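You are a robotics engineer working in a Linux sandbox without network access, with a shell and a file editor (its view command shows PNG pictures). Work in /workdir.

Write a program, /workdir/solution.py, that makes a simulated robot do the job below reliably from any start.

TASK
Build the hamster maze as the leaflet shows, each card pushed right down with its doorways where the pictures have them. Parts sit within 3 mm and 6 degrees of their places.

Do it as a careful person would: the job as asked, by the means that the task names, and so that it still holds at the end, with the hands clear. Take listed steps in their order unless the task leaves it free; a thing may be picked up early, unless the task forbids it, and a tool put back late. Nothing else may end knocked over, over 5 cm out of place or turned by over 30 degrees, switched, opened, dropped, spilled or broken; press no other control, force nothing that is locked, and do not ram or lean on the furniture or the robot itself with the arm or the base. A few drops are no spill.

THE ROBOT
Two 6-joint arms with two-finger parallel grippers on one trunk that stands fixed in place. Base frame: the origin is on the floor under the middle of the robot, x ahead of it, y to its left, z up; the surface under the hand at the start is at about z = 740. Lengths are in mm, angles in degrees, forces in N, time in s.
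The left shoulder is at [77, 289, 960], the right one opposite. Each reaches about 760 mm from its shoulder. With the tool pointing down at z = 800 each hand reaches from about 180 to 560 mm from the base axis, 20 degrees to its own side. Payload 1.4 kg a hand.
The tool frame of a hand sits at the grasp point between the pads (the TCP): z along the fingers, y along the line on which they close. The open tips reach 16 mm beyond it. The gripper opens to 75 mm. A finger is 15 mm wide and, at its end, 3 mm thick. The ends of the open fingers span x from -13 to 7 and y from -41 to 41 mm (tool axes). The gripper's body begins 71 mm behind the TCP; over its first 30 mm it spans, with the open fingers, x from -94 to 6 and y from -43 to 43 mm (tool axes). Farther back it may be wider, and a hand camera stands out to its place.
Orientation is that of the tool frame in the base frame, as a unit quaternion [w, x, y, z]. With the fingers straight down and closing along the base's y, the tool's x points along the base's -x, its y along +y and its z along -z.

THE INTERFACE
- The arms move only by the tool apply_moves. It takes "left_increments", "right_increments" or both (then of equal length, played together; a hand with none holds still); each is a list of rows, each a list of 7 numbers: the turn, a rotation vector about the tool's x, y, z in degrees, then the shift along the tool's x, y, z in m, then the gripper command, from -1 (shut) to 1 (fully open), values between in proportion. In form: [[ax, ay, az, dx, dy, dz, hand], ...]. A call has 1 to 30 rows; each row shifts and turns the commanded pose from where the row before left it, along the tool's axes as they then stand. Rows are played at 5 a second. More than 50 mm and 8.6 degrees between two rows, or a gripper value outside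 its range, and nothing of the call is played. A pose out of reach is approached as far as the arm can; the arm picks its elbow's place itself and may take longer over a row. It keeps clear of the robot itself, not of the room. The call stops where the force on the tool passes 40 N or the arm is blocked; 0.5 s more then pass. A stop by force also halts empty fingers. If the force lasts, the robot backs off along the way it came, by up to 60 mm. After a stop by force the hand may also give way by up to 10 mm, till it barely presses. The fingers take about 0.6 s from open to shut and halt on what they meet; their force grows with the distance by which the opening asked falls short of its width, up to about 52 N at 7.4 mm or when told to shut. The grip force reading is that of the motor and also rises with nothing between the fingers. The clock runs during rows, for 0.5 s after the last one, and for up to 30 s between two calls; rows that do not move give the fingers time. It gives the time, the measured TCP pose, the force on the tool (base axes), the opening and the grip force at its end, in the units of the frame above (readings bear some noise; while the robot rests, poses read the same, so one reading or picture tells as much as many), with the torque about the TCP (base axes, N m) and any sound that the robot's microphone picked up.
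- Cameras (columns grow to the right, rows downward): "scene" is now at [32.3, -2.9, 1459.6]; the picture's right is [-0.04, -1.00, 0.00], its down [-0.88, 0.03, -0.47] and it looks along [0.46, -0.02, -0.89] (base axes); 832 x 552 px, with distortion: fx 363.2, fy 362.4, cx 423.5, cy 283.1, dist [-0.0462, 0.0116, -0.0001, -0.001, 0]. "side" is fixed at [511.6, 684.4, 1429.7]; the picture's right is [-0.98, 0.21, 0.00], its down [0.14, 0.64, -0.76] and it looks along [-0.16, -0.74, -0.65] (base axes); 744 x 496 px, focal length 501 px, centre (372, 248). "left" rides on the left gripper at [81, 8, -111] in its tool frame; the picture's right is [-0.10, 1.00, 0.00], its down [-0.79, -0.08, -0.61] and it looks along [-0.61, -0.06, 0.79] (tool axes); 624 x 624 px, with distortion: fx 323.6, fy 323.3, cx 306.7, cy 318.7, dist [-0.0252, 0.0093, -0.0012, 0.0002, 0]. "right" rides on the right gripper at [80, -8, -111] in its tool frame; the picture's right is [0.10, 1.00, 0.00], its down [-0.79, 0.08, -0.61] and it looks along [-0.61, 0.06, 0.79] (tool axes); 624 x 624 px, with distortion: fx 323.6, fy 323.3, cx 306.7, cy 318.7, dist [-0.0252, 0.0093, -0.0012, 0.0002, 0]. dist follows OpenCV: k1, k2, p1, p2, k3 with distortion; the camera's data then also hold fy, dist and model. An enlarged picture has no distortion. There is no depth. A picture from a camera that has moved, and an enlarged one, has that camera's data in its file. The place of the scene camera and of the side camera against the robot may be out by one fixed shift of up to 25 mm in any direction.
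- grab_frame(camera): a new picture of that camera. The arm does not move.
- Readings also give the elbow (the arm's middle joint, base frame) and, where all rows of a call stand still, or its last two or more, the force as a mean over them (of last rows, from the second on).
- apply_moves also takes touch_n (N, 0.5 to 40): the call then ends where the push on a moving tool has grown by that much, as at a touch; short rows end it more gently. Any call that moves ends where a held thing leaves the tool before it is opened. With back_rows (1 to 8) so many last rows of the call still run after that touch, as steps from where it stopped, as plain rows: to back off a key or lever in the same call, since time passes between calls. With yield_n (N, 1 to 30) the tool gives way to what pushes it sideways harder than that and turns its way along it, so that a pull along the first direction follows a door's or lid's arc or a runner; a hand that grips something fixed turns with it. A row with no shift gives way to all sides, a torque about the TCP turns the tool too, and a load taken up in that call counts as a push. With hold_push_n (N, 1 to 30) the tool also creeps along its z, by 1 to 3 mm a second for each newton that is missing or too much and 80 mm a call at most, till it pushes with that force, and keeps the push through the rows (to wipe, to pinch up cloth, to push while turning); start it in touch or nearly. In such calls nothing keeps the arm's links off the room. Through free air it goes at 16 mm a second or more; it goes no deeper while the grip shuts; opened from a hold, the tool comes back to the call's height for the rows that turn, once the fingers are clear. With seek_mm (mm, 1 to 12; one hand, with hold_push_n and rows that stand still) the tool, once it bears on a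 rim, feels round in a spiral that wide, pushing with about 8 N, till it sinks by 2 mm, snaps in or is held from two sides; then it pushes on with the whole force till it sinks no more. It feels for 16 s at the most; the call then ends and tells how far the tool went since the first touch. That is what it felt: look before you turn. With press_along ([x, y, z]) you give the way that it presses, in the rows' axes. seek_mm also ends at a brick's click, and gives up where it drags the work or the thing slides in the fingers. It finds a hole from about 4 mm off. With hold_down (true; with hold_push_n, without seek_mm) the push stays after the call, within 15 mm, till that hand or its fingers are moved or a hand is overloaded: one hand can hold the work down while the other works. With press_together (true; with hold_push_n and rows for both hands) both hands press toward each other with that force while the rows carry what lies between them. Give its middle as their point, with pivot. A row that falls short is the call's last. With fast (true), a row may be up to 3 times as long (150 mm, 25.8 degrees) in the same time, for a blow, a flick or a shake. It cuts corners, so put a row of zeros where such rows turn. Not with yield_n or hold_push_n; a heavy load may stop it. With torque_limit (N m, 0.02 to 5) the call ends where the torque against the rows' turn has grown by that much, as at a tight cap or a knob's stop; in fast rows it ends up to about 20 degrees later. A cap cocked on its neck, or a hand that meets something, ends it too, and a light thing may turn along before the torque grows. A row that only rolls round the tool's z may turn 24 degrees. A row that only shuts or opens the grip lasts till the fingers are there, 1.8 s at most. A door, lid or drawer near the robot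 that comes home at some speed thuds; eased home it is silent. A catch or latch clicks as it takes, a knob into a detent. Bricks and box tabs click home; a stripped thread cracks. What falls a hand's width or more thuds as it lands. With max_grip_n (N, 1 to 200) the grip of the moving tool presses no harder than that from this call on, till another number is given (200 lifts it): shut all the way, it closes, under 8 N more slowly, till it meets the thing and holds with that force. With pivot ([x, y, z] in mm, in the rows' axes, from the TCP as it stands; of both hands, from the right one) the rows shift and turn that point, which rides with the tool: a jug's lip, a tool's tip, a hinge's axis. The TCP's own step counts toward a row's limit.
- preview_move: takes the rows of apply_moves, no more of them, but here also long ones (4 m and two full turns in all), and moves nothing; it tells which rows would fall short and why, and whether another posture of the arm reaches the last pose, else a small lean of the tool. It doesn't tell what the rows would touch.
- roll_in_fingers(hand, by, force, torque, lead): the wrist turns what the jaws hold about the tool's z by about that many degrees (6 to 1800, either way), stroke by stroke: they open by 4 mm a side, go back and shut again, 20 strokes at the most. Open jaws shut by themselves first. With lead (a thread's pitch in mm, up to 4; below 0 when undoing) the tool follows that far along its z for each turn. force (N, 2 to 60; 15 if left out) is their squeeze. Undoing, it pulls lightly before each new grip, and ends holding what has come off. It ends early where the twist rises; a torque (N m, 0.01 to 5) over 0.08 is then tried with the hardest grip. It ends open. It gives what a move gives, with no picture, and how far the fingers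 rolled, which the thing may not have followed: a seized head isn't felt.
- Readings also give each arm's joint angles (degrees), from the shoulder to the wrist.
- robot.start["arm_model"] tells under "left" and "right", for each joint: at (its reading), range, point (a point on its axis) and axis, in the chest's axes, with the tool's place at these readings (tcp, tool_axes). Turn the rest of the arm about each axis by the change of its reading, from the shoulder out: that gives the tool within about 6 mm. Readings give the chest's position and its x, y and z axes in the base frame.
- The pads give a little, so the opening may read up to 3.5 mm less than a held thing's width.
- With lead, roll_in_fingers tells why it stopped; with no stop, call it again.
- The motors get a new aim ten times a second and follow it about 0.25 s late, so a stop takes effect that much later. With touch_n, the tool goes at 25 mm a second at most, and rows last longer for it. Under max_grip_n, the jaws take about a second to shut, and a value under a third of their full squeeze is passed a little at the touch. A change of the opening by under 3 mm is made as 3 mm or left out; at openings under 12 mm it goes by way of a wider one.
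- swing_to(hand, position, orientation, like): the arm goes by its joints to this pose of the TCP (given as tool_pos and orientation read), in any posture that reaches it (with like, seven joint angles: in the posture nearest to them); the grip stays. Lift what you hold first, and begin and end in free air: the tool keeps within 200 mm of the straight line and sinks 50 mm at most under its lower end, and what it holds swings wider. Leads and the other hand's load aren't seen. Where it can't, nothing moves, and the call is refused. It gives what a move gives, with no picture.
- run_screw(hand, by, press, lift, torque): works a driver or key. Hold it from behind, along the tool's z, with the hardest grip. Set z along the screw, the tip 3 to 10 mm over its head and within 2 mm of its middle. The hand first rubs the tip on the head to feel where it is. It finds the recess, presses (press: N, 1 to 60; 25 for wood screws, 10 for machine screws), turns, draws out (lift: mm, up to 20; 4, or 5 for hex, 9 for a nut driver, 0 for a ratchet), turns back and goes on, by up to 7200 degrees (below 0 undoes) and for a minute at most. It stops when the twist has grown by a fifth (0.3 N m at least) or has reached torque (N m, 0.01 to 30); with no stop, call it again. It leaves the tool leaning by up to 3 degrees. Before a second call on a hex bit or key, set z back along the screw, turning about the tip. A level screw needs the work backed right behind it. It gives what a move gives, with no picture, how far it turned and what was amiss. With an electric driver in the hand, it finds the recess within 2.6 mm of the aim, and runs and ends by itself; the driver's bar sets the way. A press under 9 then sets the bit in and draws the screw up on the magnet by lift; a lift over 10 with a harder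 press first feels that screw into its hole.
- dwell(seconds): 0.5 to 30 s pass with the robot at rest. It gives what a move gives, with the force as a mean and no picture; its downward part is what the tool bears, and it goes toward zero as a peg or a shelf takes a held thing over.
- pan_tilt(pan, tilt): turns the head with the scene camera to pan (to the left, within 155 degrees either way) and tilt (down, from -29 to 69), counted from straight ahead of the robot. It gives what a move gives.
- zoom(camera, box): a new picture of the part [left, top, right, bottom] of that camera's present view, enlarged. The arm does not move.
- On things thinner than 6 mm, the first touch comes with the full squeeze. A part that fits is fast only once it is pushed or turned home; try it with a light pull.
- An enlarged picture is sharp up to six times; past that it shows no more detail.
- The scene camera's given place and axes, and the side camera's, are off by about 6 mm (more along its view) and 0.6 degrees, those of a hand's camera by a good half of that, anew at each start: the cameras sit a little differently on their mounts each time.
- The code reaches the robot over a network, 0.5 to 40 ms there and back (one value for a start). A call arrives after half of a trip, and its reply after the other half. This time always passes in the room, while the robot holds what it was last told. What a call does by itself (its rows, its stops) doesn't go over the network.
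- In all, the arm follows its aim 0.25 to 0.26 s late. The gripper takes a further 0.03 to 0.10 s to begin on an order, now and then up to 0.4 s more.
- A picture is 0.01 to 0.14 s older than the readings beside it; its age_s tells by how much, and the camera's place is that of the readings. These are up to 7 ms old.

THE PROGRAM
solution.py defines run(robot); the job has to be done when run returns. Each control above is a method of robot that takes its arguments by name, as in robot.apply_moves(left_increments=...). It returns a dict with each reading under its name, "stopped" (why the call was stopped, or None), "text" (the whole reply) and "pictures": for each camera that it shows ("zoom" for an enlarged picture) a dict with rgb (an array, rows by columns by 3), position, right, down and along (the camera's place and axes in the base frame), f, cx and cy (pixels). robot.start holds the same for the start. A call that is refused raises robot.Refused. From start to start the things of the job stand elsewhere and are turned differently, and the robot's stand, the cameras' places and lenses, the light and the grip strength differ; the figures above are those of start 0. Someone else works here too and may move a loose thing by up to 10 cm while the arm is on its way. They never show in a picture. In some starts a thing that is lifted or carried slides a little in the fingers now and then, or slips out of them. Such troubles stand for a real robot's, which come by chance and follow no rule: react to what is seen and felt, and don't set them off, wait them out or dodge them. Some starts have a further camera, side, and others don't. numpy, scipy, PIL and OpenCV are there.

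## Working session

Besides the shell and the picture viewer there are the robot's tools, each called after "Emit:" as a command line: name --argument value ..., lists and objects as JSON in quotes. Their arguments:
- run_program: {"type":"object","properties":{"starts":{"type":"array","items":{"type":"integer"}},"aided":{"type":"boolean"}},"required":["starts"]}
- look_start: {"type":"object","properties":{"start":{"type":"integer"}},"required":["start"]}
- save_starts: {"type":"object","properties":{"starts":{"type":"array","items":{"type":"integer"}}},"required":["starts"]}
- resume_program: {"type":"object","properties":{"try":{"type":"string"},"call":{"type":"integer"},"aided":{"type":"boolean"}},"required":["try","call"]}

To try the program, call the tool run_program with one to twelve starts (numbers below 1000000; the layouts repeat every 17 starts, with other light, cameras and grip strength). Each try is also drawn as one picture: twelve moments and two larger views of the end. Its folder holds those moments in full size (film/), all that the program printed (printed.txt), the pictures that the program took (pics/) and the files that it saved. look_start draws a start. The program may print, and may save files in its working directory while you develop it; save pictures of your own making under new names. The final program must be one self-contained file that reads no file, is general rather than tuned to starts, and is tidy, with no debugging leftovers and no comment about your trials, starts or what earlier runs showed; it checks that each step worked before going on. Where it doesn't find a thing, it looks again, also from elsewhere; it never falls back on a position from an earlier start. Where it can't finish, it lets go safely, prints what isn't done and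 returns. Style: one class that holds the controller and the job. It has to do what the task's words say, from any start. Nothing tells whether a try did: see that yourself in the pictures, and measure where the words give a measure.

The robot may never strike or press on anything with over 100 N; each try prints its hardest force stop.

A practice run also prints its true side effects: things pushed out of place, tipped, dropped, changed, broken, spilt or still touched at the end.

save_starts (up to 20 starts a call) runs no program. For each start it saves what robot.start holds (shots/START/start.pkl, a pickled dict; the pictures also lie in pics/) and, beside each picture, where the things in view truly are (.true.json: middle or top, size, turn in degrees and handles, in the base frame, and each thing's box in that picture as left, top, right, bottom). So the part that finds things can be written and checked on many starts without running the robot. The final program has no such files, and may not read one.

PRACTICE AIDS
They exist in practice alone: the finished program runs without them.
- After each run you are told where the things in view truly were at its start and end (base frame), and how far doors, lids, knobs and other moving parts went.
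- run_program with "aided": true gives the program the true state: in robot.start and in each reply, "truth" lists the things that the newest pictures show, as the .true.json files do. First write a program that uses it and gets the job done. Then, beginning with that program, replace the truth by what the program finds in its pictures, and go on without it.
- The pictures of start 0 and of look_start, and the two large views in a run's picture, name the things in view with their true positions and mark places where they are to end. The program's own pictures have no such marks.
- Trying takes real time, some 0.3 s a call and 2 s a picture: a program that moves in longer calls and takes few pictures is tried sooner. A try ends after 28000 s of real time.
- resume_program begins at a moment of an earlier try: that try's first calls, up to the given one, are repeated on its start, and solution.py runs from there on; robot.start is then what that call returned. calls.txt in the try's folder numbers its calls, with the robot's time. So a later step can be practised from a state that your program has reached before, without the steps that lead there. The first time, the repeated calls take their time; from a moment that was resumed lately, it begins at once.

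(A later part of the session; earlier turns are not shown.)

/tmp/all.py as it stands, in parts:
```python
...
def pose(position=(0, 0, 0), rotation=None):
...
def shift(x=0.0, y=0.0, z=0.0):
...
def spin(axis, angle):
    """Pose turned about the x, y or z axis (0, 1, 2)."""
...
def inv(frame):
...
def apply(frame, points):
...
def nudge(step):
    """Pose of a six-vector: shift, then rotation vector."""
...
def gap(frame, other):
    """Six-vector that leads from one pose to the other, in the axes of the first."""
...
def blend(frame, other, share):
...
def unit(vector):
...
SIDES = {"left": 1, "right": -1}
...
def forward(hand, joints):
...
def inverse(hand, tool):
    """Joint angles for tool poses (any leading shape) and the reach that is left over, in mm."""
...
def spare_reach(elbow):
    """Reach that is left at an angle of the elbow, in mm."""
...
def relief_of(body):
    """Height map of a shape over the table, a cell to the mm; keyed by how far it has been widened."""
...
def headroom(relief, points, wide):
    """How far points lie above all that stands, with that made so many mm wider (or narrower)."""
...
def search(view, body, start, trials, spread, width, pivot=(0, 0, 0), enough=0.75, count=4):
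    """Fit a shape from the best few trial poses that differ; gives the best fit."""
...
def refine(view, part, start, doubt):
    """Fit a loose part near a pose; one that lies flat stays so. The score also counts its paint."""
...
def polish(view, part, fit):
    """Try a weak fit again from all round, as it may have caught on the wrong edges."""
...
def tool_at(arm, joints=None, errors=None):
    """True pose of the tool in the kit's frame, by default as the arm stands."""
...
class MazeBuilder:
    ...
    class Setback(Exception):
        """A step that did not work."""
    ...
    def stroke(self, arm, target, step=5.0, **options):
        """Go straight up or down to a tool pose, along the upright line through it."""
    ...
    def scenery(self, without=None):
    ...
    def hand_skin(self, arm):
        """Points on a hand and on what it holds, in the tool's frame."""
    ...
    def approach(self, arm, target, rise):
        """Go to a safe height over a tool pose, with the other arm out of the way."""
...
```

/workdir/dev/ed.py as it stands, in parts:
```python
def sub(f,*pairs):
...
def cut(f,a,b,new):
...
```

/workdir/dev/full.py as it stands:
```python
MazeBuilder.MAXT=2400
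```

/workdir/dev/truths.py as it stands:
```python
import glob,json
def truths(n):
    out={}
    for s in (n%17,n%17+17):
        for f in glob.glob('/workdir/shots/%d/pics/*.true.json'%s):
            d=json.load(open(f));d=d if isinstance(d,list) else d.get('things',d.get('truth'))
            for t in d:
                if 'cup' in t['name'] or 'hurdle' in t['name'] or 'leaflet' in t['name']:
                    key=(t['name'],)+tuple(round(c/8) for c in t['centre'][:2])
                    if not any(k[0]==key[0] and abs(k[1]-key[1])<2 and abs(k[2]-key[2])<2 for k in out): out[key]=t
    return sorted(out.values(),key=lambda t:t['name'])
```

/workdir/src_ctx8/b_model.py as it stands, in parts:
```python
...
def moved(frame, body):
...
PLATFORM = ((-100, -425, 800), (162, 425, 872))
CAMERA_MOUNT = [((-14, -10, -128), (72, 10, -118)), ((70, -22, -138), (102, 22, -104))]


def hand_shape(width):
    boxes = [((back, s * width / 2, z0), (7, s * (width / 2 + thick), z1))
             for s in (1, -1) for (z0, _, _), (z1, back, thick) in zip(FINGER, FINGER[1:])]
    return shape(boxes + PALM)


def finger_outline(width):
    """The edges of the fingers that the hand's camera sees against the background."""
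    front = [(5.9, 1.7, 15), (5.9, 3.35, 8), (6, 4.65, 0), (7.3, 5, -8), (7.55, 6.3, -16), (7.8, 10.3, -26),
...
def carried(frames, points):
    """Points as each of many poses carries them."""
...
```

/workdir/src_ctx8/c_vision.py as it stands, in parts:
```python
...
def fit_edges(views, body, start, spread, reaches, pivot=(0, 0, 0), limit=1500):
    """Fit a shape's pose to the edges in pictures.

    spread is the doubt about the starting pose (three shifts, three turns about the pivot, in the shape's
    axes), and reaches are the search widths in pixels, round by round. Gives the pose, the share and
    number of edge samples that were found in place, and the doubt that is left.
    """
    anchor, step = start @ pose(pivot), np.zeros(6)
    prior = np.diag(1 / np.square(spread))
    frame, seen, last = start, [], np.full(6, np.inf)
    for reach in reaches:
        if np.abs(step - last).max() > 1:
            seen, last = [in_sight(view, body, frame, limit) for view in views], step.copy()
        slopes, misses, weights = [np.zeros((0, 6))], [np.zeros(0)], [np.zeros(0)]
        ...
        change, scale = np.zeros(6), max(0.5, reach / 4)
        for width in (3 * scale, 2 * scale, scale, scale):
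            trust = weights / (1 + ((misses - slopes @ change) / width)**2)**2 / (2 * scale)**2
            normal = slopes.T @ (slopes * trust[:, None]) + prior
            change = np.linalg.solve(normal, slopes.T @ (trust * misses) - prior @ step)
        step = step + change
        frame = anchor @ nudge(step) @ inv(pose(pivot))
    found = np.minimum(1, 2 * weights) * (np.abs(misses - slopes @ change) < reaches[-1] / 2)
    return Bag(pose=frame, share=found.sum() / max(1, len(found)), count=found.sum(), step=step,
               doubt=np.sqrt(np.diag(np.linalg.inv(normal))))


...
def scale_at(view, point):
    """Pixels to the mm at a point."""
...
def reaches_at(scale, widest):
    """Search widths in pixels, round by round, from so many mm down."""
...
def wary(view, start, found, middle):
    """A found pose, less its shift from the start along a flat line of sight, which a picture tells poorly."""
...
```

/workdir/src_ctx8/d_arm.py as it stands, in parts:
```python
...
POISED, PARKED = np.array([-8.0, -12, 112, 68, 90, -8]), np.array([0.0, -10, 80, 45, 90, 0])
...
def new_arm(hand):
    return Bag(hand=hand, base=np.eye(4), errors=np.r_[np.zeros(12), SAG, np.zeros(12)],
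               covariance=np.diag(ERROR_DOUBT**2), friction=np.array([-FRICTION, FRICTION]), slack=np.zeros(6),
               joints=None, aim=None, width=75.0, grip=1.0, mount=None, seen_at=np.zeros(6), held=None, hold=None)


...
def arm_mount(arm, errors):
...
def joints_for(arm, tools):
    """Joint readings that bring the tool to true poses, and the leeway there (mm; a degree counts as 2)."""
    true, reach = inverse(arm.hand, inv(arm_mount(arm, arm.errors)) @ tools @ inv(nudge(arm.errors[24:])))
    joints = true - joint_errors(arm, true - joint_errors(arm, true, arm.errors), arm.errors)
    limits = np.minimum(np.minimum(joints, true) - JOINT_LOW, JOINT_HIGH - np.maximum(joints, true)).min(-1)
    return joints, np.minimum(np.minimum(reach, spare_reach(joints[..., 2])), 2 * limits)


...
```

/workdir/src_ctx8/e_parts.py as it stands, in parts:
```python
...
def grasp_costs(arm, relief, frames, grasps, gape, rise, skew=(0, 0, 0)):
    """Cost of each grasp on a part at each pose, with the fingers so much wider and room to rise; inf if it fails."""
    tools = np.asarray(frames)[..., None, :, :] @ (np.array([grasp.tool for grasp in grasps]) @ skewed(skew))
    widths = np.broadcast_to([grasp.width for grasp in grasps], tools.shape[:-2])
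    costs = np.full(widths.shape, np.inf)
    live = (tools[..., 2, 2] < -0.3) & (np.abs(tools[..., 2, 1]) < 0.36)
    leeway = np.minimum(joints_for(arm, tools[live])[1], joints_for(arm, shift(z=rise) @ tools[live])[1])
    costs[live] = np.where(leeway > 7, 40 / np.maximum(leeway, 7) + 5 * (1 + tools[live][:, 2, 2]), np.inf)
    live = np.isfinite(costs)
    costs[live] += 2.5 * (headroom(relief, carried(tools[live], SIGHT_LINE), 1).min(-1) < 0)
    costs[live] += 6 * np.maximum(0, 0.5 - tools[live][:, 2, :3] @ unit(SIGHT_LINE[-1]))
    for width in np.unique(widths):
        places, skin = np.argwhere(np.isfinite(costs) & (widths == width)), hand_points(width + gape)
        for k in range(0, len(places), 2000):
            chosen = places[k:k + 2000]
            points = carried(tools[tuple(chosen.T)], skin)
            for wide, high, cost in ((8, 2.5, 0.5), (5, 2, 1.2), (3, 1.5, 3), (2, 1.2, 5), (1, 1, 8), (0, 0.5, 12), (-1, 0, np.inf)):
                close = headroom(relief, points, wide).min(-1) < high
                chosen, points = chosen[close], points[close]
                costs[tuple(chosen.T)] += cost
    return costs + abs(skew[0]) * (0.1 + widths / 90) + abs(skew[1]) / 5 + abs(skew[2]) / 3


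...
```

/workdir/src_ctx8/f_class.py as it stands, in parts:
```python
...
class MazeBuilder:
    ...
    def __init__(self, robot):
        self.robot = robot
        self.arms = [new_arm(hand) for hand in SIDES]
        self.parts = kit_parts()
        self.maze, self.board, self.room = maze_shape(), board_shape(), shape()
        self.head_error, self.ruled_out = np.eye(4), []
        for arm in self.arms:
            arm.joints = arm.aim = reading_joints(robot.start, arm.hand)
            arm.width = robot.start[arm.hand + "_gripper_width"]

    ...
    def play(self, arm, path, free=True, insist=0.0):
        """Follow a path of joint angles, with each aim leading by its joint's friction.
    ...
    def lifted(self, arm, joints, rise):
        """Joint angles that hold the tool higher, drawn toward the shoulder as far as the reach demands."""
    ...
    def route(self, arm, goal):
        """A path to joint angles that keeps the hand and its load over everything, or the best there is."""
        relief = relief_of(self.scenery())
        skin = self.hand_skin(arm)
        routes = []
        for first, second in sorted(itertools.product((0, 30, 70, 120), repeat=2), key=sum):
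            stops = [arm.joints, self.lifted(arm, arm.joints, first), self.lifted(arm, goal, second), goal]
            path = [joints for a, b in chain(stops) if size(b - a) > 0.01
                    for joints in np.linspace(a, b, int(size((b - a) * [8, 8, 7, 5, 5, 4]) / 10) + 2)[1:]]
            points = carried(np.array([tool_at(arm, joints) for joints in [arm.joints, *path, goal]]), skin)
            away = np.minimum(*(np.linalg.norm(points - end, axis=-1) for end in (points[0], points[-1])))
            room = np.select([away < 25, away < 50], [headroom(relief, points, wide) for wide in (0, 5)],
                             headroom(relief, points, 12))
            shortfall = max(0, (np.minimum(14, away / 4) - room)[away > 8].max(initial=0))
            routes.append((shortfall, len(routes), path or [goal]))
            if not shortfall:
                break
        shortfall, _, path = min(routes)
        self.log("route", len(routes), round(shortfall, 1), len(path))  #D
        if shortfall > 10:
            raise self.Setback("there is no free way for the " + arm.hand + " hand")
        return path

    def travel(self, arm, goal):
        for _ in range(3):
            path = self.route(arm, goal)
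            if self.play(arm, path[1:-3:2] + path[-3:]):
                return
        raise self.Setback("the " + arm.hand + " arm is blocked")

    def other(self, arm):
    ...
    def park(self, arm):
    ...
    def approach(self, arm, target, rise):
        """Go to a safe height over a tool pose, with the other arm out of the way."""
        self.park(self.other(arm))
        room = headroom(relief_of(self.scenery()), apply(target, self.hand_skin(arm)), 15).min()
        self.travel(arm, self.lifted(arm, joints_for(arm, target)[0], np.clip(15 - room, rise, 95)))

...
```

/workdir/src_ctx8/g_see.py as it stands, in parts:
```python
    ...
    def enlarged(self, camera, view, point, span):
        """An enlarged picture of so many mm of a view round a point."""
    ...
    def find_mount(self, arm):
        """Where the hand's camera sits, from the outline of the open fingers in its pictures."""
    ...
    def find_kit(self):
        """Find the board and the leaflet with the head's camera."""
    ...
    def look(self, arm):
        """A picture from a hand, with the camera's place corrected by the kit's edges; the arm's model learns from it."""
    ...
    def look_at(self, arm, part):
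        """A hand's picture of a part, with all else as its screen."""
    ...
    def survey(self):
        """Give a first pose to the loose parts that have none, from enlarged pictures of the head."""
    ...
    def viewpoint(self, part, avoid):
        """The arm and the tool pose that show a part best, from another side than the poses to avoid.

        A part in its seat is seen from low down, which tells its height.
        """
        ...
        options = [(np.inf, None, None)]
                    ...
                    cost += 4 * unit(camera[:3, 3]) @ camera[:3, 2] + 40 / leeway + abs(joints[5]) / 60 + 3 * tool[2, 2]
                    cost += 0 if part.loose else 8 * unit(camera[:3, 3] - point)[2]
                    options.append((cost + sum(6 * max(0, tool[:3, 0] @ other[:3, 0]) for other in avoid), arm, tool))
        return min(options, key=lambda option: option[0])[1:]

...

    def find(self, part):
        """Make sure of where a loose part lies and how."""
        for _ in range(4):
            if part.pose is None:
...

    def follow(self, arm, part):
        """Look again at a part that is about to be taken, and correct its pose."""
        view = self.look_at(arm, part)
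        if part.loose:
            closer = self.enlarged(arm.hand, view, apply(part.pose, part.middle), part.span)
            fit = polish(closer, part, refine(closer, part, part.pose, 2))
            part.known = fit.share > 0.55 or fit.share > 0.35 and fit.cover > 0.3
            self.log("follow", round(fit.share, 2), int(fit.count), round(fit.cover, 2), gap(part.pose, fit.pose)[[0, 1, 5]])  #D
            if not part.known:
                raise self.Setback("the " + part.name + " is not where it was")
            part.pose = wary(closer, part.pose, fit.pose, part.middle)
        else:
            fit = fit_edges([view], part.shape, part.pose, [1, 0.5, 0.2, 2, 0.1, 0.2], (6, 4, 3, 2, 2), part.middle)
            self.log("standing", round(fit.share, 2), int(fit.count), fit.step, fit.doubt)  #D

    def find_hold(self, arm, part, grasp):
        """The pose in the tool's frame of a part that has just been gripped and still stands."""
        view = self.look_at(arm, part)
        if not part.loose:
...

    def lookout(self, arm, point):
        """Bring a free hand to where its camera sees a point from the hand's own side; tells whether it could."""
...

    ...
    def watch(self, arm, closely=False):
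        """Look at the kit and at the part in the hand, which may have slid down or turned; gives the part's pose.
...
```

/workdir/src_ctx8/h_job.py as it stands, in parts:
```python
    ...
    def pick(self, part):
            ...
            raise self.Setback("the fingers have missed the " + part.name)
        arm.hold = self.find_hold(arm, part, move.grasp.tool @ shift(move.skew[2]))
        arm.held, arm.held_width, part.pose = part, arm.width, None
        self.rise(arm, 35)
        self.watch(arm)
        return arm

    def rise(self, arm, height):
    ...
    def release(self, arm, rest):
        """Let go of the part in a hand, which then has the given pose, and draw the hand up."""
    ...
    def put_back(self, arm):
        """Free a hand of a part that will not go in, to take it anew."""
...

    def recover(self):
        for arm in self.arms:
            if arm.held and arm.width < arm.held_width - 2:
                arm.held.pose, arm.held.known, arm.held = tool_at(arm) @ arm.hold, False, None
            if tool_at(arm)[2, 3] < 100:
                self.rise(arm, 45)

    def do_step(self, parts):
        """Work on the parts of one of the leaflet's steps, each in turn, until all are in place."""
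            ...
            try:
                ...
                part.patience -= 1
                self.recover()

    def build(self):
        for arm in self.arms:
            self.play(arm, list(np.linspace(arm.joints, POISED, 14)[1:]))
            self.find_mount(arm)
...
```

```bash
cd /workdir && cat dev/ed.py && cat > /tmp/e1.py <<'E'
exec(open('dev/ed.py').read())
sub('src/c_vision.py','''    return Bag(pose=frame, share=found.sum() / max(1, len(found)), count=found.sum(), step=step,
               doubt=np.sqrt(np.diag(np.linalg.inv(normal))))''','''    return Bag(pose=frame, share=found.sum() / max(1, len(found)), count=found.sum(), blind=len(found) < 25, step=step,
               doubt=np.sqrt(np.diag(np.linalg.inv(normal))))''',
'''number of edge samples that were found in place, and the doubt that is left.''','''number of edge samples that were found in place, whether too few were in sight, and the doubt that is left.''')
sub('src/g_see.py','''            part.known = fit.share > 0.55 or fit.share > 0.35 and fit.cover > 0.3
''','''            part.known = fit.blind or fit.share > 0.55 or fit.share > 0.35 and fit.cover > 0.3
''','''            part.pose = wary(closer, part.pose, fit.pose, part.middle)
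''','''            if not fit.blind:
                part.pose = wary(closer, part.pose, fit.pose, part.middle)
''')
cut('src/g_see.py','    def find_hold(','    def lookout(','''    def fit_hold(self, arm, view, holds):
        """Fit the loose part in a hand, from some poses that it may have there; tells whether it was seen well."""
        part, fits = arm.held, []
        start = pose(apply(view.tool @ holds[0], part.middle))
        closer = self.enlarged(arm.hand, view, start[:3, 3], part.span * 0.9)
        for hold in holds:
            placed = inv(start) @ view.tool @ hold
            fit = fit_edges([closer], moved(placed, part.shape), start, [1.5, 1.5, 0.4, 3, 3, 4],
                            reaches_at(scale_at(closer, start[:3, 3]), 2.5))
            fit.hold = inv(view.tool) @ wary(closer, start, fit.pose, np.zeros(3)) @ placed
            fits.append(fit)
            self.log("gripped", round(fit.share, 2), int(fit.count), fit.step, fit.doubt, gap(inv(holds[0]), inv(fit.hold)))  #D
        fit = max(fits, key=lambda fit: fit.share)
        arm.hold = fit.hold
        return not fit.blind and fit.share > 0.45

    def take_hold(self, arm, part, grasp):
        """Find how a part that has just been gripped sits in the fingers, and lift it.

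        The fingers centre a part between them, and turn it square to their faces unless they have it by two corners.
        """
        view = self.look_at(arm, part)
        if not part.loose:
            part.pose = fit_edges([view], part.shape, part.pose, [1, 0.5, 0.2, 2, 0.1, 0.5], (6, 4, 3, 2, 2), part.middle).pose
        before = inv(view.tool) @ part.pose
        squared = inv(grasp @ nudge(gap(grasp, inv(before)) * [1, 0, 1, 0, 1, 0]))
        centred = pose(apply(squared, part.middle) - apply(before, part.middle)) @ before
        holds = squared, blend(squared, centred, 0.5), centred
        arm.held, arm.held_width, arm.hold, part.pose = part, arm.width, squared, None
        seen = not part.loose or self.fit_hold(arm, view, holds)
        self.rise(arm, 35 if seen else 60)
        if not seen:
            self.fit_hold(arm, self.look_at(arm, part), holds)
        self.watch(arm)

''')
sub('src/h_job.py','''        arm.hold = self.find_hold(arm, part, move.grasp.tool @ shift(move.skew[2]))
        arm.held, arm.held_width, part.pose = part, arm.width, None
        self.rise(arm, 35)
        self.watch(arm)
''','''        self.take_hold(arm, part, move.grasp.tool @ shift(move.skew[2]))
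''')
sub('src/b_model.py','''CAMERA_MOUNT = [((-14, -10, -128), (72, 10, -118)), ((70, -22, -138), (102, 22, -104))]
''','''CAMERA_MOUNT = [((-14, -10, -128), (72, 10, -118)), ((70, -22, -138), (102, 22, -104))]
HAND_CORNERS = np.array([(x, s * y, z) for s in (1, -1) for x, y, z in
                         ((102, 18, -104), (102, 22, -138), (7, 64, -56), (-94, 64, -60), (7, 40, 16))])


def shoulder_room(hand, tools):
    """How far a hand at some poses keeps from the column of its own shoulder."""
    points = carried(tools, HAND_CORNERS) - [60, 300 * SIDES[hand], 0]
    points[..., 2] -= points[..., 2].clip(872, 1000)
    return np.linalg.norm(points, axis=-1).min(-1) - 64
''')
sub('src/d_arm.py','''    true, reach = inverse(arm.hand, inv(arm_mount(arm, arm.errors)) @ tools @ inv(nudge(arm.errors[24:])))
''','''    tools = inv(arm_mount(arm, arm.errors)) @ tools @ inv(nudge(arm.errors[24:]))
    true, reach = inverse(arm.hand, tools)
''','''    return joints, np.minimum(np.minimum(reach, spare_reach(joints[..., 2])), 2 * limits)
''','''    return joints, np.min([reach, spare_reach(joints[..., 2]), 2 * limits, shoulder_room(arm.hand, tools) - 12], 0)


def shunning(arm, joints):
    """What it costs to go again to about a posture that has led to a setback."""
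    return sum(8 * np.exp(-np.square(joints - other).sum(-1) / 20**2) for other in arm.shunned)
''','''seen_at=np.zeros(6), held=None, hold=None)''','''seen_at=np.zeros(6), held=None, hold=None,
               shunned=[])''')
sub('src/e_parts.py','''    leeway = np.minimum(joints_for(arm, tools[live])[1], joints_for(arm, shift(z=rise) @ tools[live])[1])
    costs[live] = np.where(leeway > 7, 40 / np.maximum(leeway, 7) + 5 * (1 + tools[live][:, 2, 2]), np.inf)
''','''    joints, leeway = joints_for(arm, tools[live])
    leeway = np.minimum(leeway, joints_for(arm, shift(z=rise) @ tools[live])[1])
    costs[live] = np.where(leeway > 7, 40 / np.maximum(leeway, 7) + 5 * (1 + tools[live][:, 2, 2]) + shunning(arm, joints), np.inf)
''')
sub('src/g_see.py','''                    cost += 0 if part.loose else 8 * unit(camera[:3, 3] - point)[2]
''','''                    cost += shunning(arm, joints) + (0 if part.loose else 8 * unit(camera[:3, 3] - point)[2])
''')
sub('src/f_class.py','''        self.park(self.other(arm))
        room = ''','''        self.park(self.other(arm))
        self.latest = arm, joints_for(arm, target)[0]
        room = ''','''self.lifted(arm, joints_for(arm, target)[0], np.clip(15 - room, rise, 95))''','''self.lifted(*self.latest, np.clip(15 - room, rise, 95))''',
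'''        self.head_error, self.ruled_out = np.eye(4), []''','''        self.head_error, self.ruled_out, self.latest = np.eye(4), [], None''',
'''            routes.append((shortfall, len(routes), path or [goal]))''','''            tight = shoulder_room(arm.hand, np.array([forward(arm.hand, joints) for joints in [arm.joints, *path, goal]]))
            shortfall += max(0, min(15, tight[0], tight[-1]) - tight.min()) / 2
            routes.append((shortfall, len(routes), path or [goal]))''',
'''        for _ in range(3):
            path = self.route(arm, goal)
            if self.play(arm, path[1:-3:2] + path[-3:]):
                return
''','''        """Go to joint angles; an arm that is stopped twice tries from a pose in the open."""
        for stop in (goal, goal, POISED, goal):
            path = self.route(arm, stop)
            if self.play(arm, path[1:-3:2] + path[-3:]) and stop is goal:
                return
''')
sub('src/h_job.py','''    def recover(self):
        for arm in self.arms:''','''    def recover(self):
        """Draw the hands up after a setback, and mark the posture that led to it."""
        if self.latest:
            self.latest[0].shunned.append(self.latest[1])
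        for arm in self.arms:''','''                self.recover()

''','''                self.recover()
        for arm in self.arms:
            arm.shunned = []

''')
E
python3 /tmp/e1.py; cat dev/t30.py
```

```text
def sub(f,*pairs):
    s=open('/workdir/src/'+f).read()
    for a,b in zip(pairs[::2],pairs[1::2]):
        assert s.count(a)==1,(f,a,s.count(a))
        s=s.replace(a,b)
    open('/workdir/src/'+f,'w').write(s)
def cut(f,a,b,new):
    s=open('/workdir/src/'+f).read();i=s.index(a);j=s.index(b,i) if b else len(s);open('/workdir/src/'+f,'w').write(s[:i]+new+s[j:])
exec(open('/workdir/dev/lib.py').read());exec(open('/workdir/dev/truths.py').read())
import os
def true_poses(t,p):
    cup='cup' in t['name'];c=shift(z=-11 if cup else -9)
    if t['tilt'] in(0,180): out=[spin(2,t['yaw'])@spin(0,t['tilt'])]
    elif t['tilt']==46: out=[spin(2,t['yaw'])@spin(1,-46)]
    elif cup: out=[spin(2,t['yaw'])@spin(k,s*88) for k in (0,) for s in (1,-1)]
    else: out=[spin(2,t['yaw'])@spin(0,s*90) for s in(1,-1)]
    return [pose(p)@o@c for o in out]
def desc(T): return '(%d,%d) t%d'%(T[0,3],T[1,3],np.degrees(np.arccos(np.clip(T[2,2],-1,1))))
for n in map(int,sys.argv[1:]):
    arms=[new_arm(h) for h in SIDES];t0=time.time();parts=kit_parts()
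    for a in arms: a.base=inv(shift(*LAY[n],757))
    fixed=[maze_shape(),board_shape(),moved(shift(205,40,TABLE),leaflet_shape()),moved(arms[0].base,shape([PLATFORM]))]
    T=[t for t in truths(n) if 'leaf' not in t['name']]
    opts=[true_poses(t,np.array(t['centre'])-[*LAY[n],757]) for t in T]
    for p,o in zip(parts,opts): p.pose=o[0]
    for i,p in enumerate(parts):
      rel=relief_of(joined(fixed+[moved(q.pose,q.shape) for q in parts if q is not p]))
      if os.environ.get('ONLY','') not in p.name or not p.loose and 'gate' not in p.name and 'flag' not in p.name: p.pose=p.goal;continue
      for start in (opts[i][:2 if i==0 else 1] if i<3 else [p.pose]):
        p.pose=start;out=[];t0=time.time()
        for k in range(6):
            m=best_pick(arms,p,rel)
            if m.cost==np.inf: out.append('INF');break
            m.arm.held,m.arm.hold,m.arm.width=p,inv(m.grasp.tool),m.grasp.width-1;q=best_place(arms,m.arm,rel)
            a,b=p.pose@m.twin@m.grasp.tool@skewed(m.skew),q.pose@m.grasp.tool
            pts=apply(a,hand_points(m.grasp.width+least_gape(m.skew)));cl=sum(headroom(rel,pts,w).min()>1 for w in range(-1,9))-2
            out.append('%.1f %s w%d cl%d lean %d>%d%s %.1f %s'%(m.cost,m.arm.hand[0],m.grasp.width,cl,np.degrees(np.arcsin(-a[2,0])),np.degrees(np.arcsin(-b[2,0])),' sk%s'%(m.skew,) if any(m.skew) else '',q.cost,'GOAL' if q.rest is None else desc(q.rest)))
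            if q.rest is None: break
            p.pose=q.rest
        print(n,p.name[:6],desc(start),' | '.join(out),'%.0fs'%(time.time()-t0),flush=True)
      p.pose=p.goalTraceback (most recent call last):
  File "/tmp/e1.py", line 2, in <module>
    sub('src/c_vision.py','''    return Bag(pose=frame, share=found.sum() / max(1, len(found)), count=found.sum(), step=step,
    ~~~^^^^^^^^^^^^^^^^^^^^^^^^^^^^^^^^^^^^^^^^^^^^^^^^^^^^^^^^^^^^^^^^^^^^^^^^^^^^^^^^^^^^^^^^^^^^^^^^^^^^^^^^^^^^^^^^^^^^^^
                   doubt=np.sqrt(np.diag(np.linalg.inv(normal))))''','''    return Bag(pose=frame, share=found.sum() / max(1, len(found)), count=found.sum(), blind=len(found) < 25, step=step,
                   ^^^^^^^^^^^^^^^^^^^^^^^^^^^^^^^^^^^^^^^^^^^^^^^^^^^^^^^^^^^^^^^^^^^^^^^^^^^^^^^^^^^^^^^^^^^^^^^^^^^^^^^^^^^^^^^^^^^^^^^^^^^^^^^^^^^^^^^^^^^^^^^^^^^^^^^^^^^^^^^^^^^^^^^^^^^^
                   doubt=np.sqrt(np.diag(np.linalg.inv(normal))))''',
                   ^^^^^^^^^^^^^^^^^^^^^^^^^^^^^^^^^^^^^^^^^^^^^^^^^^
    '''number of edge samples that were found in place, and the doubt that is left.''','''number of edge samples that were found in place, whether too few were in sight, and the doubt that is left.''')
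    ^^^^^^^^^^^^^^^^^^^^^^^^^^^^^^^^^^^^^^^^^^^^^^^^^^^^^^^^^^^^^^^^^^^^^^^^^^^^^^^^^^^^^^^^^^^^^^^^^^^^^^^^^^^^^^^^^^^^^^^^^^^^^^^^^^^^^^^^^^^^^^^^^^^^^^^^^^^^^^^^^^^^^^^^^^^^^^^^^^^^^^^^^^^^^^^^^^^^^
  File "<string>", line 2, in sub
FileNotFoundError: [Errno 2] No such file or directory: '/workdir/src/src/c_vision.py'
```

```bash
cd /workdir && sed -i "s#'src/#'#g" /tmp/e1.py && python3 /tmp/e1.py && nproc && (for g in "0 1 2 3" "4 5 6 7" "8 9 10 11" "12 13 14 15 16"; do python3 dev/t30.py $g > "/tmp/p_${g// /_}.txt" & done; wait; cat /tmp/p_0_1* /tmp/p_4_5* /tmp/p_8_9* /tmp/p_12_13* | cut -c1-250)
```

```text
2Traceback (most recent call last):
  File "/workdir/dev/t30.py", line 26, in <module>
    m.arm.held,m.arm.hold,m.arm.width=p,inv(m.grasp.tool),m.grasp.width-1;q=best_place(arms,m.arm,rel)
                                                                            ~~~~~~~~~~^^^^^^^^^^^^^^^^
TypeError: best_place() missing 1 required positional argument: 'seat'
Traceback (most recent call last):
  File "/workdir/dev/t30.py", line 26, in <module>
    m.arm.held,m.arm.hold,m.arm.width=p,inv(m.grasp.tool),m.grasp.width-1;q=best_place(arms,m.arm,rel)
                                                                            ~~~~~~~~~~^^^^^^^^^^^^^^^^
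TypeError: best_place() missing 1 required positional argument: 'seat'
Traceback (most recent call last):
  File "/workdir/dev/t30.py", line 26, in <module>
    m.arm.held,m.arm.hold,m.arm.width=p,inv(m.grasp.tool),m.grasp.width-1;q=best_place(arms,m.arm,rel)
                                                                            ~~~~~~~~~~^^^^^^^^^^^^^^^^
TypeError: best_place() missing 1 required positional argument: 'seat'
Traceback (most recent call last):
  File "/workdir/dev/t30.py", line 26, in <module>
    m.arm.held,m.arm.hold,m.arm.width=p,inv(m.grasp.tool),m.grasp.width-1;q=best_place(arms,m.arm,rel)
                                                                            ~~~~~~~~~~^^^^^^^^^^^^^^^^
TypeError: best_place() missing 1 required positional argument: 'seat'
```

```bash
cd /workdir && sed -i 's/best_place(arms,m.arm,rel)/best_place(arms,m.arm,rel,True)/' dev/t30.py && rm /tmp/p_*; (python3 dev/t30.py 0 1 2 3 4 5 6 7 > /tmp/p_a.txt & python3 dev/t30.py 8 9 10 11 12 13 14 15 16 > /tmp/p_b.txt; wait; cat /tmp/p_a.txt /tmp/p_b.txt | cut -c1-230)
```

```text
0 purple (144,53) t0 5.5 r w30 cl5 lean -29>-29 1.9 GOAL 2s
0 right  (155,135) t90 30.1 l w44 cl4 lean 10>10 23.9 (-70,321) t90 | 17.1 l w44 cl8 lean -39>40 13.5 (-110,-200) t0 | 3.8 r w12 cl7 lean 0>0 0.7 GOAL 60s
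0 left h (-96,410) t0 2.7 l w12 cl8 lean 0>0 0.8 GOAL 8s
0 green  (75,-345) t0 2.3 r w4 cl8 lean 10>10 1.0 GOAL 0s
0 red ga (0,-345) t0 2.5 r w4 cl8 lean -9>-9 1.8 GOAL 0s
0 flag (100,345) t0 6.6 l w8 cl8 lean 35>35 3.9 GOAL 0s
1 purple (51,346) t0 9.7 l w30 cl8 lean 40>40 4.6 GOAL 9s
1 right  (-12,387) t0 3.6 l w12 cl8 lean 20>20 1.6 GOAL 6s
1 left h (126,382) t0 3.0 l w12 cl8 lean 0>0 0.6 GOAL 5s
1 green  (75,-345) t0 3.5 r w4 cl8 lean 20>20 1.8 GOAL 0s
1 red ga (0,-345) t0 3.9 r w4 cl8 lean 20>20 2.2 GOAL 0s
1 flag (100,345) t0 3.5 l w8 cl8 lean 20>20 1.9 GOAL 0s
2 purple (8,385) t0 10.4 l w30 cl8 lean 40>40 5.3 GOAL 6s
2 right  (-151,232) t46 12.8 l w12 cl8 lean -14>30 sk(0, -24, 0) 3.9 GOAL 15s
2 left h (68,383) t0 5.3 l w12 cl8 lean 10>10 sk(6, 0, 0) 0.9 GOAL 7s
2 green  (75,-345) t0 5.2 r w4 cl8 lean 25>25 sk(5, 0, 0) 2.1 GOAL 0s
2 red ga (0,-345) t0 8.8 r w4 cl8 lean -39>-39 sk(-5, 0, 0) 5.3 GOAL 0s
2 flag (100,345) t0 12.1 l w8 cl8 lean 45>45 6.6 GOAL 0s
3 purple (-49,408) t0 10.9 l w30 cl8 lean 0>0 10.5 (-42,10) t0 | 3.9 r w30 cl7 lean -29>-29 1.9 GOAL 20s
3 right  (-140,296) t0 4.9 l w12 cl8 lean 20>20 2.6 GOAL 9s
3 left h (-10,219) t0 27.1 l w44 cl2 lean 20>20 sk(-6, -24, 0) 8.7 (0,335) t0 | 2.0 l w12 cl8 lean 0>0 0.8 GOAL 33s
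3 green  (75,-345) t0 3.4 r w4 cl8 lean 20>20 1.4 GOAL 0s
3 red ga (0,-345) t0 3.2 r w4 cl8 lean -9>-9 2.5 GOAL 0s
3 flag (100,345) t0 8.5 l w8 cl8 lean 35>35 5.1 GOAL 0s
4 purple (-1,313) t0 10.1 l w30 cl8 lean 40>40 4.8 GOAL 6s
4 right  (-98,382) t0 5.0 l w12 cl8 lean 20>20 2.6 GOAL 6s
4 left h (43,377) t0 2.5 l w12 cl6 lean 0>0 0.8 GOAL 5s
4 green  (75,-345) t0 2.3 r w4 cl8 lean 10>10 1.0 GOAL 0s
4 red ga (0,-345) t0 2.5 r w4 cl8 lean -9>-9 1.8 GOAL 0s
4 flag (100,345) t0 6.6 l w8 cl8 lean 35>35 3.9 GOAL 0s
5 purple (88,410) t0 12.7 l w30 cl3 lean 40>40 4.9 GOAL 4s
5 right  (153,354) t90 38.8 l w44 cl3 lean 30>20 sk(6, 0, -4) 27.3 (-110,-191) t90 | 18.7 r w44 cl6 lean 40>-39 13.1 (-110,-300) t0 | 4.5 r w12 cl8 lean 10>10 2.0 GOAL 41s
5 left h (-47,318) t0 2.2 l w12 cl8 lean 0>0 0.9 GOAL 6s
5 green  (75,-345) t0 7.3 r w4 cl8 lean 30>30 sk(5, 0, 0) 3.3 GOAL 0s
5 red ga (0,-345) t0 8.2 r w4 cl8 lean -44>-44 4.9 GOAL 0s
5 flag (100,345) t0 13.6 l w8 cl8 lean 50>50 6.5 GOAL 0s
6 purple (-183,359) t88 15.8 l w30 cl8 lean 12>12 15.2 (-67,319) t88 | 8.6 l w30 cl8 lean -37>50 6.7 GOAL 16s
6 purple (-162,358) t88 12.6 l w30 cl8 lean -37>50 sk(0, 12, 0) 6.1 GOAL 5s
6 right  (-18,315) t0 4.1 l w12 cl8 lean 20>20 2.0 GOAL 8s
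6 left h (19,381) t0 5.6 l w12 cl8 lean 20>20 3.6 GOAL 7s
6 green  (75,-345) t0 10.5 r w4 cl8 lean 40>40 5.4 GOAL 0s
6 red ga (0,-345) t0 9.4 r w4 cl8 lean -44>-44 6.1 GOAL 0s
6 flag (100,345) t0 15.3 l w8 cl8 lean 55>55 7.9 GOAL 0s
7 purple (34,429) t88 15.3 l w30 cl8 lean -1>-1 14.8 (2,324) t88 | 8.3 l w30 cl8 lean -37>50 6.8 GOAL 14s
7 purple (33,408) t88 12.8 l w30 cl8 lean -37>50 sk(6, 0, 0) 6.1 GOAL 7s
7 right  (-92,336) t0 4.7 l w12 cl8 lean 20>20 2.6 GOAL 8s
7 left h (-172,25) t90 34.1 r w44 cl3 lean 9>10 sk(0, 24, -4) 22.2 (-103,-206) t90 | 15.7 l w44 cl8 lean 40>-39 10.6 (-70,330) t0 | 2.0 l w12 cl8 lean 0>0 0.8 GOAL 63s
7 green  (75,-345) t0 3.4 r w4 cl8 lean 20>20 1.4 GOAL 0s
7 red ga (0,-345) t0 3.2 r w4 cl8 lean -9>-9 2.5 GOAL 0s
7 flag (100,345) t0 8.5 l w8 cl8 lean 35>35 5.1 GOAL 0s
8 purple (-156,243) t88 30.5 l w30 cl2 lean -22>-11 sk(-6, -12, 0) 16.4 (-62,322) t88 | 8.4 l w30 cl8 lean -37>50 6.8 GOAL 15s
8 purple (-177,244) t88 29.9 l w30 cl2 lean -18>-18 sk(-6, -12, 0) 15.0 (-67,319) t88 | 8.4 l w30 cl8 lean -37>50 6.8 GOAL 14s
8 right  (18,346) t0 3.5 l w12 cl8 lean 20>20 1.6 GOAL 7s
8 left h (-176,86) t90 41.3 l w18 cl1 lean 18>20 sk(0, -24, 0) 22.4 (6,328) t90 | 15.7 l w44 cl8 lean 40>-39 10.5 (-70,330) t0 | 1.9 l w12 cl8 lean 0>0 0.6 GOAL 61s
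8 green  (75,-345) t0 3.5 r w4 cl8 lean 20>20 1.8 GOAL 0s
8 red ga (0,-345) t0 3.9 r w4 cl8 lean 20>20 2.2 GOAL 0s
8 flag (100,345) t0 3.5 l w8 cl8 lean 20>20 1.9 GOAL 0s
9 purple (-28,414) t0 14.6 l w30 cl8 lean 20>20 13.8 (-42,10) t0 | 6.4 r w30 cl7 lean -19>-19 3.7 GOAL 13s
9 right  (-62,277) t0 16.5 l w44 cl8 lean -9>-9 13.8 (-42,10) t0 | 5.9 r w12 cl8 lean 10>10 1.9 GOAL 28s
9 left h (123,167) t0 62.9 l w12 cl-1 lean 41>30 sk(-12, -8, -4) 17.8 (-70,330) t0 | 9.2 l w12 cl8 lean 20>20 7.3 GOAL 34s
9 green  (75,-345) t0 INF 0s
9 red ga (0,-345) t0 INF 0s
9 flag (100,345) t0 16.6 l w8 cl8 lean 55>55 9.5 GOAL 0s
10 purple (-165,313) t0 17.3 l w30 cl6 lean 0>0 11.2 (-42,10) t0 | 4.8 r w30 cl7 lean -29>-29 2.7 GOAL 14s
10 right  (118,417) t180 36.2 l w44 cl8 lean 29>-40 31.5 (-4,342) t90 | 19.8 l w44 cl8 lean 30>-39 15.2 (0,335) t0 | 3.6 l w12 cl8 lean 20>20 1.5 GOAL 53s
10 left h (-147,370) t0 1.9 l w12 cl8 lean 0>0 0.6 GOAL 7s
10 green  (75,-345) t0 5.1 r w4 cl8 lean 25>25 2.8 GOAL 0s
10 red ga (0,-345) t0 5.2 r w4 cl8 lean 25>25 2.9 GOAL 0s
10 flag (100,345) t0 3.2 l w8 cl8 lean 10>10 1.7 GOAL 0s
11 purple (-185,97) t88 16.3 r w30 cl7 lean 12>12 15.3 (-110,-289) t88 | 8.7 r w30 cl8 lean -37>50 7.0 GOAL 17s
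11 purple (-164,96) t88 15.5 r w30 cl8 lean 8>8 15.0 (-110,-189) t88 | 8.5 r w30 cl8 lean -37>50 7.0 GOAL 10s
11 right  (-83,373) t0 10.3 l w12 cl8 lean 10>10 9.8 (-42,10) t0 | 2.4 r w12 cl8 lean 0>0 1.0 GOAL 32s
11 left h (-135,366) t0 3.9 l w12 cl8 lean 0>0 2.7 GOAL 8s
11 green  (75,-345) t0 4.0 r w4 cl8 lean 10>10 sk(5, 0, 0) 1.9 GOAL 0s
11 red ga (0,-345) t0 10.1 r w4 cl8 lean -39>-39 sk(-5, 0, 0) 5.6 GOAL 0s
11 flag (100,345) t0 12.6 l w8 cl8 lean 50>50 7.4 GOAL 0s
12 purple (-137,417) t88 15.4 l w30 cl8 lean -1>-1 15.0 (-60,324) t88 | 8.6 l w30 cl8 lean -37>50 6.9 GOAL 25s
12 purple (-136,396) t88 14.3 l w30 cl8 lean -37>50 sk(6, 0, 0) 6.3 GOAL 8s
12 right  (-148,289) t0 3.9 l w12 cl8 lean 20>20 1.5 GOAL 8s
12 left h (2,412) t90 25.2 l w44 cl4 lean 28>-39 sk(-6, 8, -4) 13.4 (-70,330) t0 | 1.8 l w12 cl8 lean 0>0 0.6 GOAL 34s
12 green  (75,-345) t0 8.2 r w4 cl8 lean 35>35 4.6 GOAL 0s
12 red ga (0,-345) t0 6.4 l w4 cl8 lean 25>25 sk(-5, 0, 0) 1.8 GOAL 0s
12 flag (100,345) t0 3.9 l w8 cl8 lean 10>10 1.3 GOAL 0s
13 purple (-17,361) t0 9.8 l w30 cl8 lean 40>40 4.6 GOAL 7s
13 right  (-148,239) t0 4.3 l w12 cl8 lean 20>20 1.8 GOAL 8s
13 left h (-54,410) t0 3.7 l w12 cl8 lean -9>-9 1.0 GOAL 5s
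13 green  (75,-345) t0 4.5 r w4 cl8 lean 25>25 2.4 GOAL 0s
13 red ga (0,-345) t0 5.2 r w4 cl8 lean -9>-9 4.1 GOAL 0s
13 flag (100,345) t0 8.7 l w8 cl8 lean 30>30 4.1 GOAL 0s
14 purple (59,409) t0 12.0 l w30 cl6 lean 40>40 4.6 GOAL 8s
14 right  (-65,317) t0 3.9 l w12 cl8 lean 20>20 1.6 GOAL 8s
14 left h (-134,174) t0 2.4 l w12 cl8 lean 0>0 0.7 GOAL 9s
14 green  (75,-345) t0 7.1 r w4 cl8 lean 30>30 4.0 GOAL 0s
14 red ga (0,-345) t0 9.1 r w4 cl8 lean -29>-29 6.8 GOAL 0s
14 flag (100,345) t0 13.0 l w8 cl8 lean 50>50 6.2 GOAL 0s
15 purple (-77,310) t0 9.8 l w30 cl8 lean 40>40 4.6 GOAL 9s
15 right  (68,367) t0 6.9 l w12 cl5 lean 20>20 sk(12, 0, 0) 1.6 GOAL 8s
15 left h (-78,380) t0 1.9 l w12 cl8 lean 0>0 0.6 GOAL 7s
15 green  (75,-345) t0 10.3 r w4 cl8 lean 40>40 5.9 GOAL 0s
15 red ga (0,-345) t0 9.7 l w4 cl8 lean 35>35 sk(-5, 0, 0) 4.3 GOAL 0s
15 flag (100,345) t0 15.4 l w8 cl8 lean 55>55 7.9 GOAL 0s
16 purple (-153,410) t0 9.9 l w30 cl8 lean 40>40 4.6 GOAL 8s
16 right  (-10,356) t0 3.7 l w12 cl8 lean 20>20 1.6 GOAL 8s
16 left h (48,157) t0 9.1 l w12 cl2 lean 0>0 sk(0, 8, 0) 0.6 GOAL 7s
16 green  (75,-345) t0 10.3 r w4 cl8 lean 40>40 5.9 GOAL 0s
16 red ga (0,-345) t0 9.7 l w4 cl8 lean 35>35 sk(-5, 0, 0) 4.3 GOAL 0s
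16 flag (100,345) t0 15.4 l w8 cl8 lean 55>55 7.9 GOAL 0s
```

```bash
cd /workdir && cat > /tmp/e2.py <<'E'
exec(open('dev/ed.py').read())
sub('h_job.py','''                arm.held.pose, arm.held.known, arm.held = tool_at(arm) @ arm.hold, False, None
''','''                part, frame, arm.held = arm.held, tool_at(arm) @ arm.hold, None
                part.pose, part.known = shift(z=-frame[2, 3]) @ frame, False
''')
cut('h_job.py','    def build(self):',None,'''    def prepare(self):
        """Find the cameras' places on the hands, the kit and the loose parts."""
        for arm in self.arms:
            self.play(arm, list(np.linspace(arm.joints, POISED, 14)[1:]))
            self.find_mount(arm)
        self.find_kit()
        for arm in self.arms:
            self.look(arm)
        self.survey()

    def let_go(self, arm):
        """Free a hand when the job is given up: the part goes back, or else down on what is under it."""
        try:
            self.put_back(arm)
        except self.Setback:
            if arm.held:
                room = headroom(relief_of(self.scenery()), apply(tool_at(arm), self.hand_skin(arm)), 0).min()
                self.stroke(arm, shift(z=-max(0, room)) @ tool_at(arm), free=False)
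                self.release(arm, tool_at(arm) @ arm.hold)

    def build(self):
        troubles = self.Setback, self.robot.Refused
        try:
            self.prepare()
            steps = [self.parts[:3]] + [[part] for part in self.parts[3:]]
            steps = [steps[k] for k in self.STEPS]  #D
            for parts in steps:
                self.do_step(parts)
        except troubles as trouble:
            print("Stopped, as", trouble)
        for arm in sorted(self.arms, key=lambda arm: not arm.held):
            try:
                if arm.held:
                    self.let_go(arm)
                self.park(arm)
            except troubles as trouble:
                print("The", arm.hand, "hand is not clear, as", trouble)
        undone = [part.name for part in self.parts if not part.done]
        print("Not in place: " + ", ".join(undone) if undone else "The maze is built.")
''')
sub('g_see.py','''    def find(self, part):
        """Make sure of where a loose part lies and how."""
        for _ in range(4):''','''    def find_standing(self, part):
        """Look for a card or the flag in its rack and in its seat, from two sides; tells whether it is in either."""
        slides = range(-96, 97, 8) if part.feet.max() > 30 else (0,)
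        turns = range(-180, 180, 15) if part.swivel > 1 else (0,)
        for frame, moves in ((part.home, [shift(x) for x in slides]), (part.goal, [shift(z=z) for z in range(0, 50, 6)])):
            part.pose, tried = frame, [frame, frame @ spin(2, 180)]
            for _ in range(2):
                arm, tool = self.viewpoint(part, tried)
                if arm:
                    tried.append(tool)
                    self.approach(arm, tool, 0)
                    trials = [frame @ move @ spin(2, angle) for move in moves for angle in turns]
                    fit = search(self.look_at(arm, part), part.shape, frame, trials, np.array([4, 0.5, 3, 2, 1, 2 * part.swivel]), 4)
                    self.log("standing?", fit.share, fit.count, gap(frame, fit.pose))  #D
                    if fit.share > 0.65 and not fit.blind:
                        part.pose = fit.pose
                        return True
        part.pose = None
        return False

    def find(self, part):
        """Make sure of where a part is, and of how a loose one lies."""
        if not part.loose:
            part.known = self.find_standing(part)
            if part.known:
                return
        for _ in range(4 * part.loose):''')
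cut('g_see.py','''        else:
            fit = fit_edges([view], part.shape, part.pose, [1, 0.5, 0.2, 2, 0.1, 0.2]''','    def fit_hold','''        else:
            fit = fit_edges([view], part.shape, part.pose, [1, 0.5, 0.2, 2, 0.1, 0.2], (6, 4, 3, 2, 2), part.middle)
            self.log("standing", round(fit.share, 2), int(fit.count), fit.step, fit.doubt)  #D

''')
E
python3 /tmp/e2.py; grep -h "standing" runs/02[89]*/log.txt | awk '{print $3,$4}' | sort -n | head -20 | tr '\n' ';'; grep -h "inspect" runs/02[89]*/log.txt | awk '{print $4,$5}' | sort -n | head -20 | tr '\n' ';'
```

```text
0.66 100;0.7 115;0.7 163;0.7 68;0.71 123;0.71 177;0.72 125;0.72 145;0.73 105;0.73 109;0.73 145;0.73 151;0.73 166;0.73 71;0.73 71;0.74 135;0.74 148;0.74 150;0.74 161;0.74 167;0.74 85;0.75 58;0.77 161;0.8 156;0.8 168;0.81 63;0.82 172;0.82 64;0.84 134;0.85 163;0.87 139;0.87 166;0.87 68;0.87 96;0.88 172;0.89 104;0.89 174;0.89 174;0.89 175;0.89 185;
```

```bash
cd /workdir && cat > /tmp/e3.py <<'E'
exec(open('dev/ed.py').read())
cut('g_see.py','''    def follow(self''','    def fit_hold','''    def follow(self, arm, part):
        """Look again at a part that is about to be taken, and correct the pose of a loose one."""
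        view = self.look_at(arm, part)
        if part.loose:
            view = self.enlarged(arm.hand, view, apply(part.pose, part.middle), part.span)
            fit = polish(view, part, refine(view, part, part.pose, 2))
            part.known = fit.blind or fit.share > 0.55 or fit.share > 0.35 and fit.cover > 0.3
            self.log("follow", round(fit.share, 2), int(fit.count), round(fit.cover, 2), gap(part.pose, fit.pose)[[0, 1, 5]])  #D
        else:
            fit = fit_edges([view], part.shape, part.pose, [1, 0.5, 0.2, 2, 0.1, 0.2], (6, 4, 3, 2, 2), part.middle)
            part.known = fit.blind or fit.share > 0.42
            self.log("standing", round(fit.share, 2), int(fit.count), fit.step, fit.doubt)  #D
        if not part.known:
            raise self.Setback("the " + part.name + " is not where it was")
        if part.loose and not fit.blind:
            part.pose = wary(view, part.pose, fit.pose, part.middle)

''')
sub('g_see.py','''        self.rise(arm, 35 if seen else 60)
''','''        sunk = -headroom(relief_of(self.scenery()), apply(view.tool @ arm.hold, part.skin), 1).min()
        self.rise(arm, max(35 if seen else 60, sunk + 15))
''')
E
python3 /tmp/e3.py; python3 dev/mk.py dev/full.py
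```

```text
1934 lines
```

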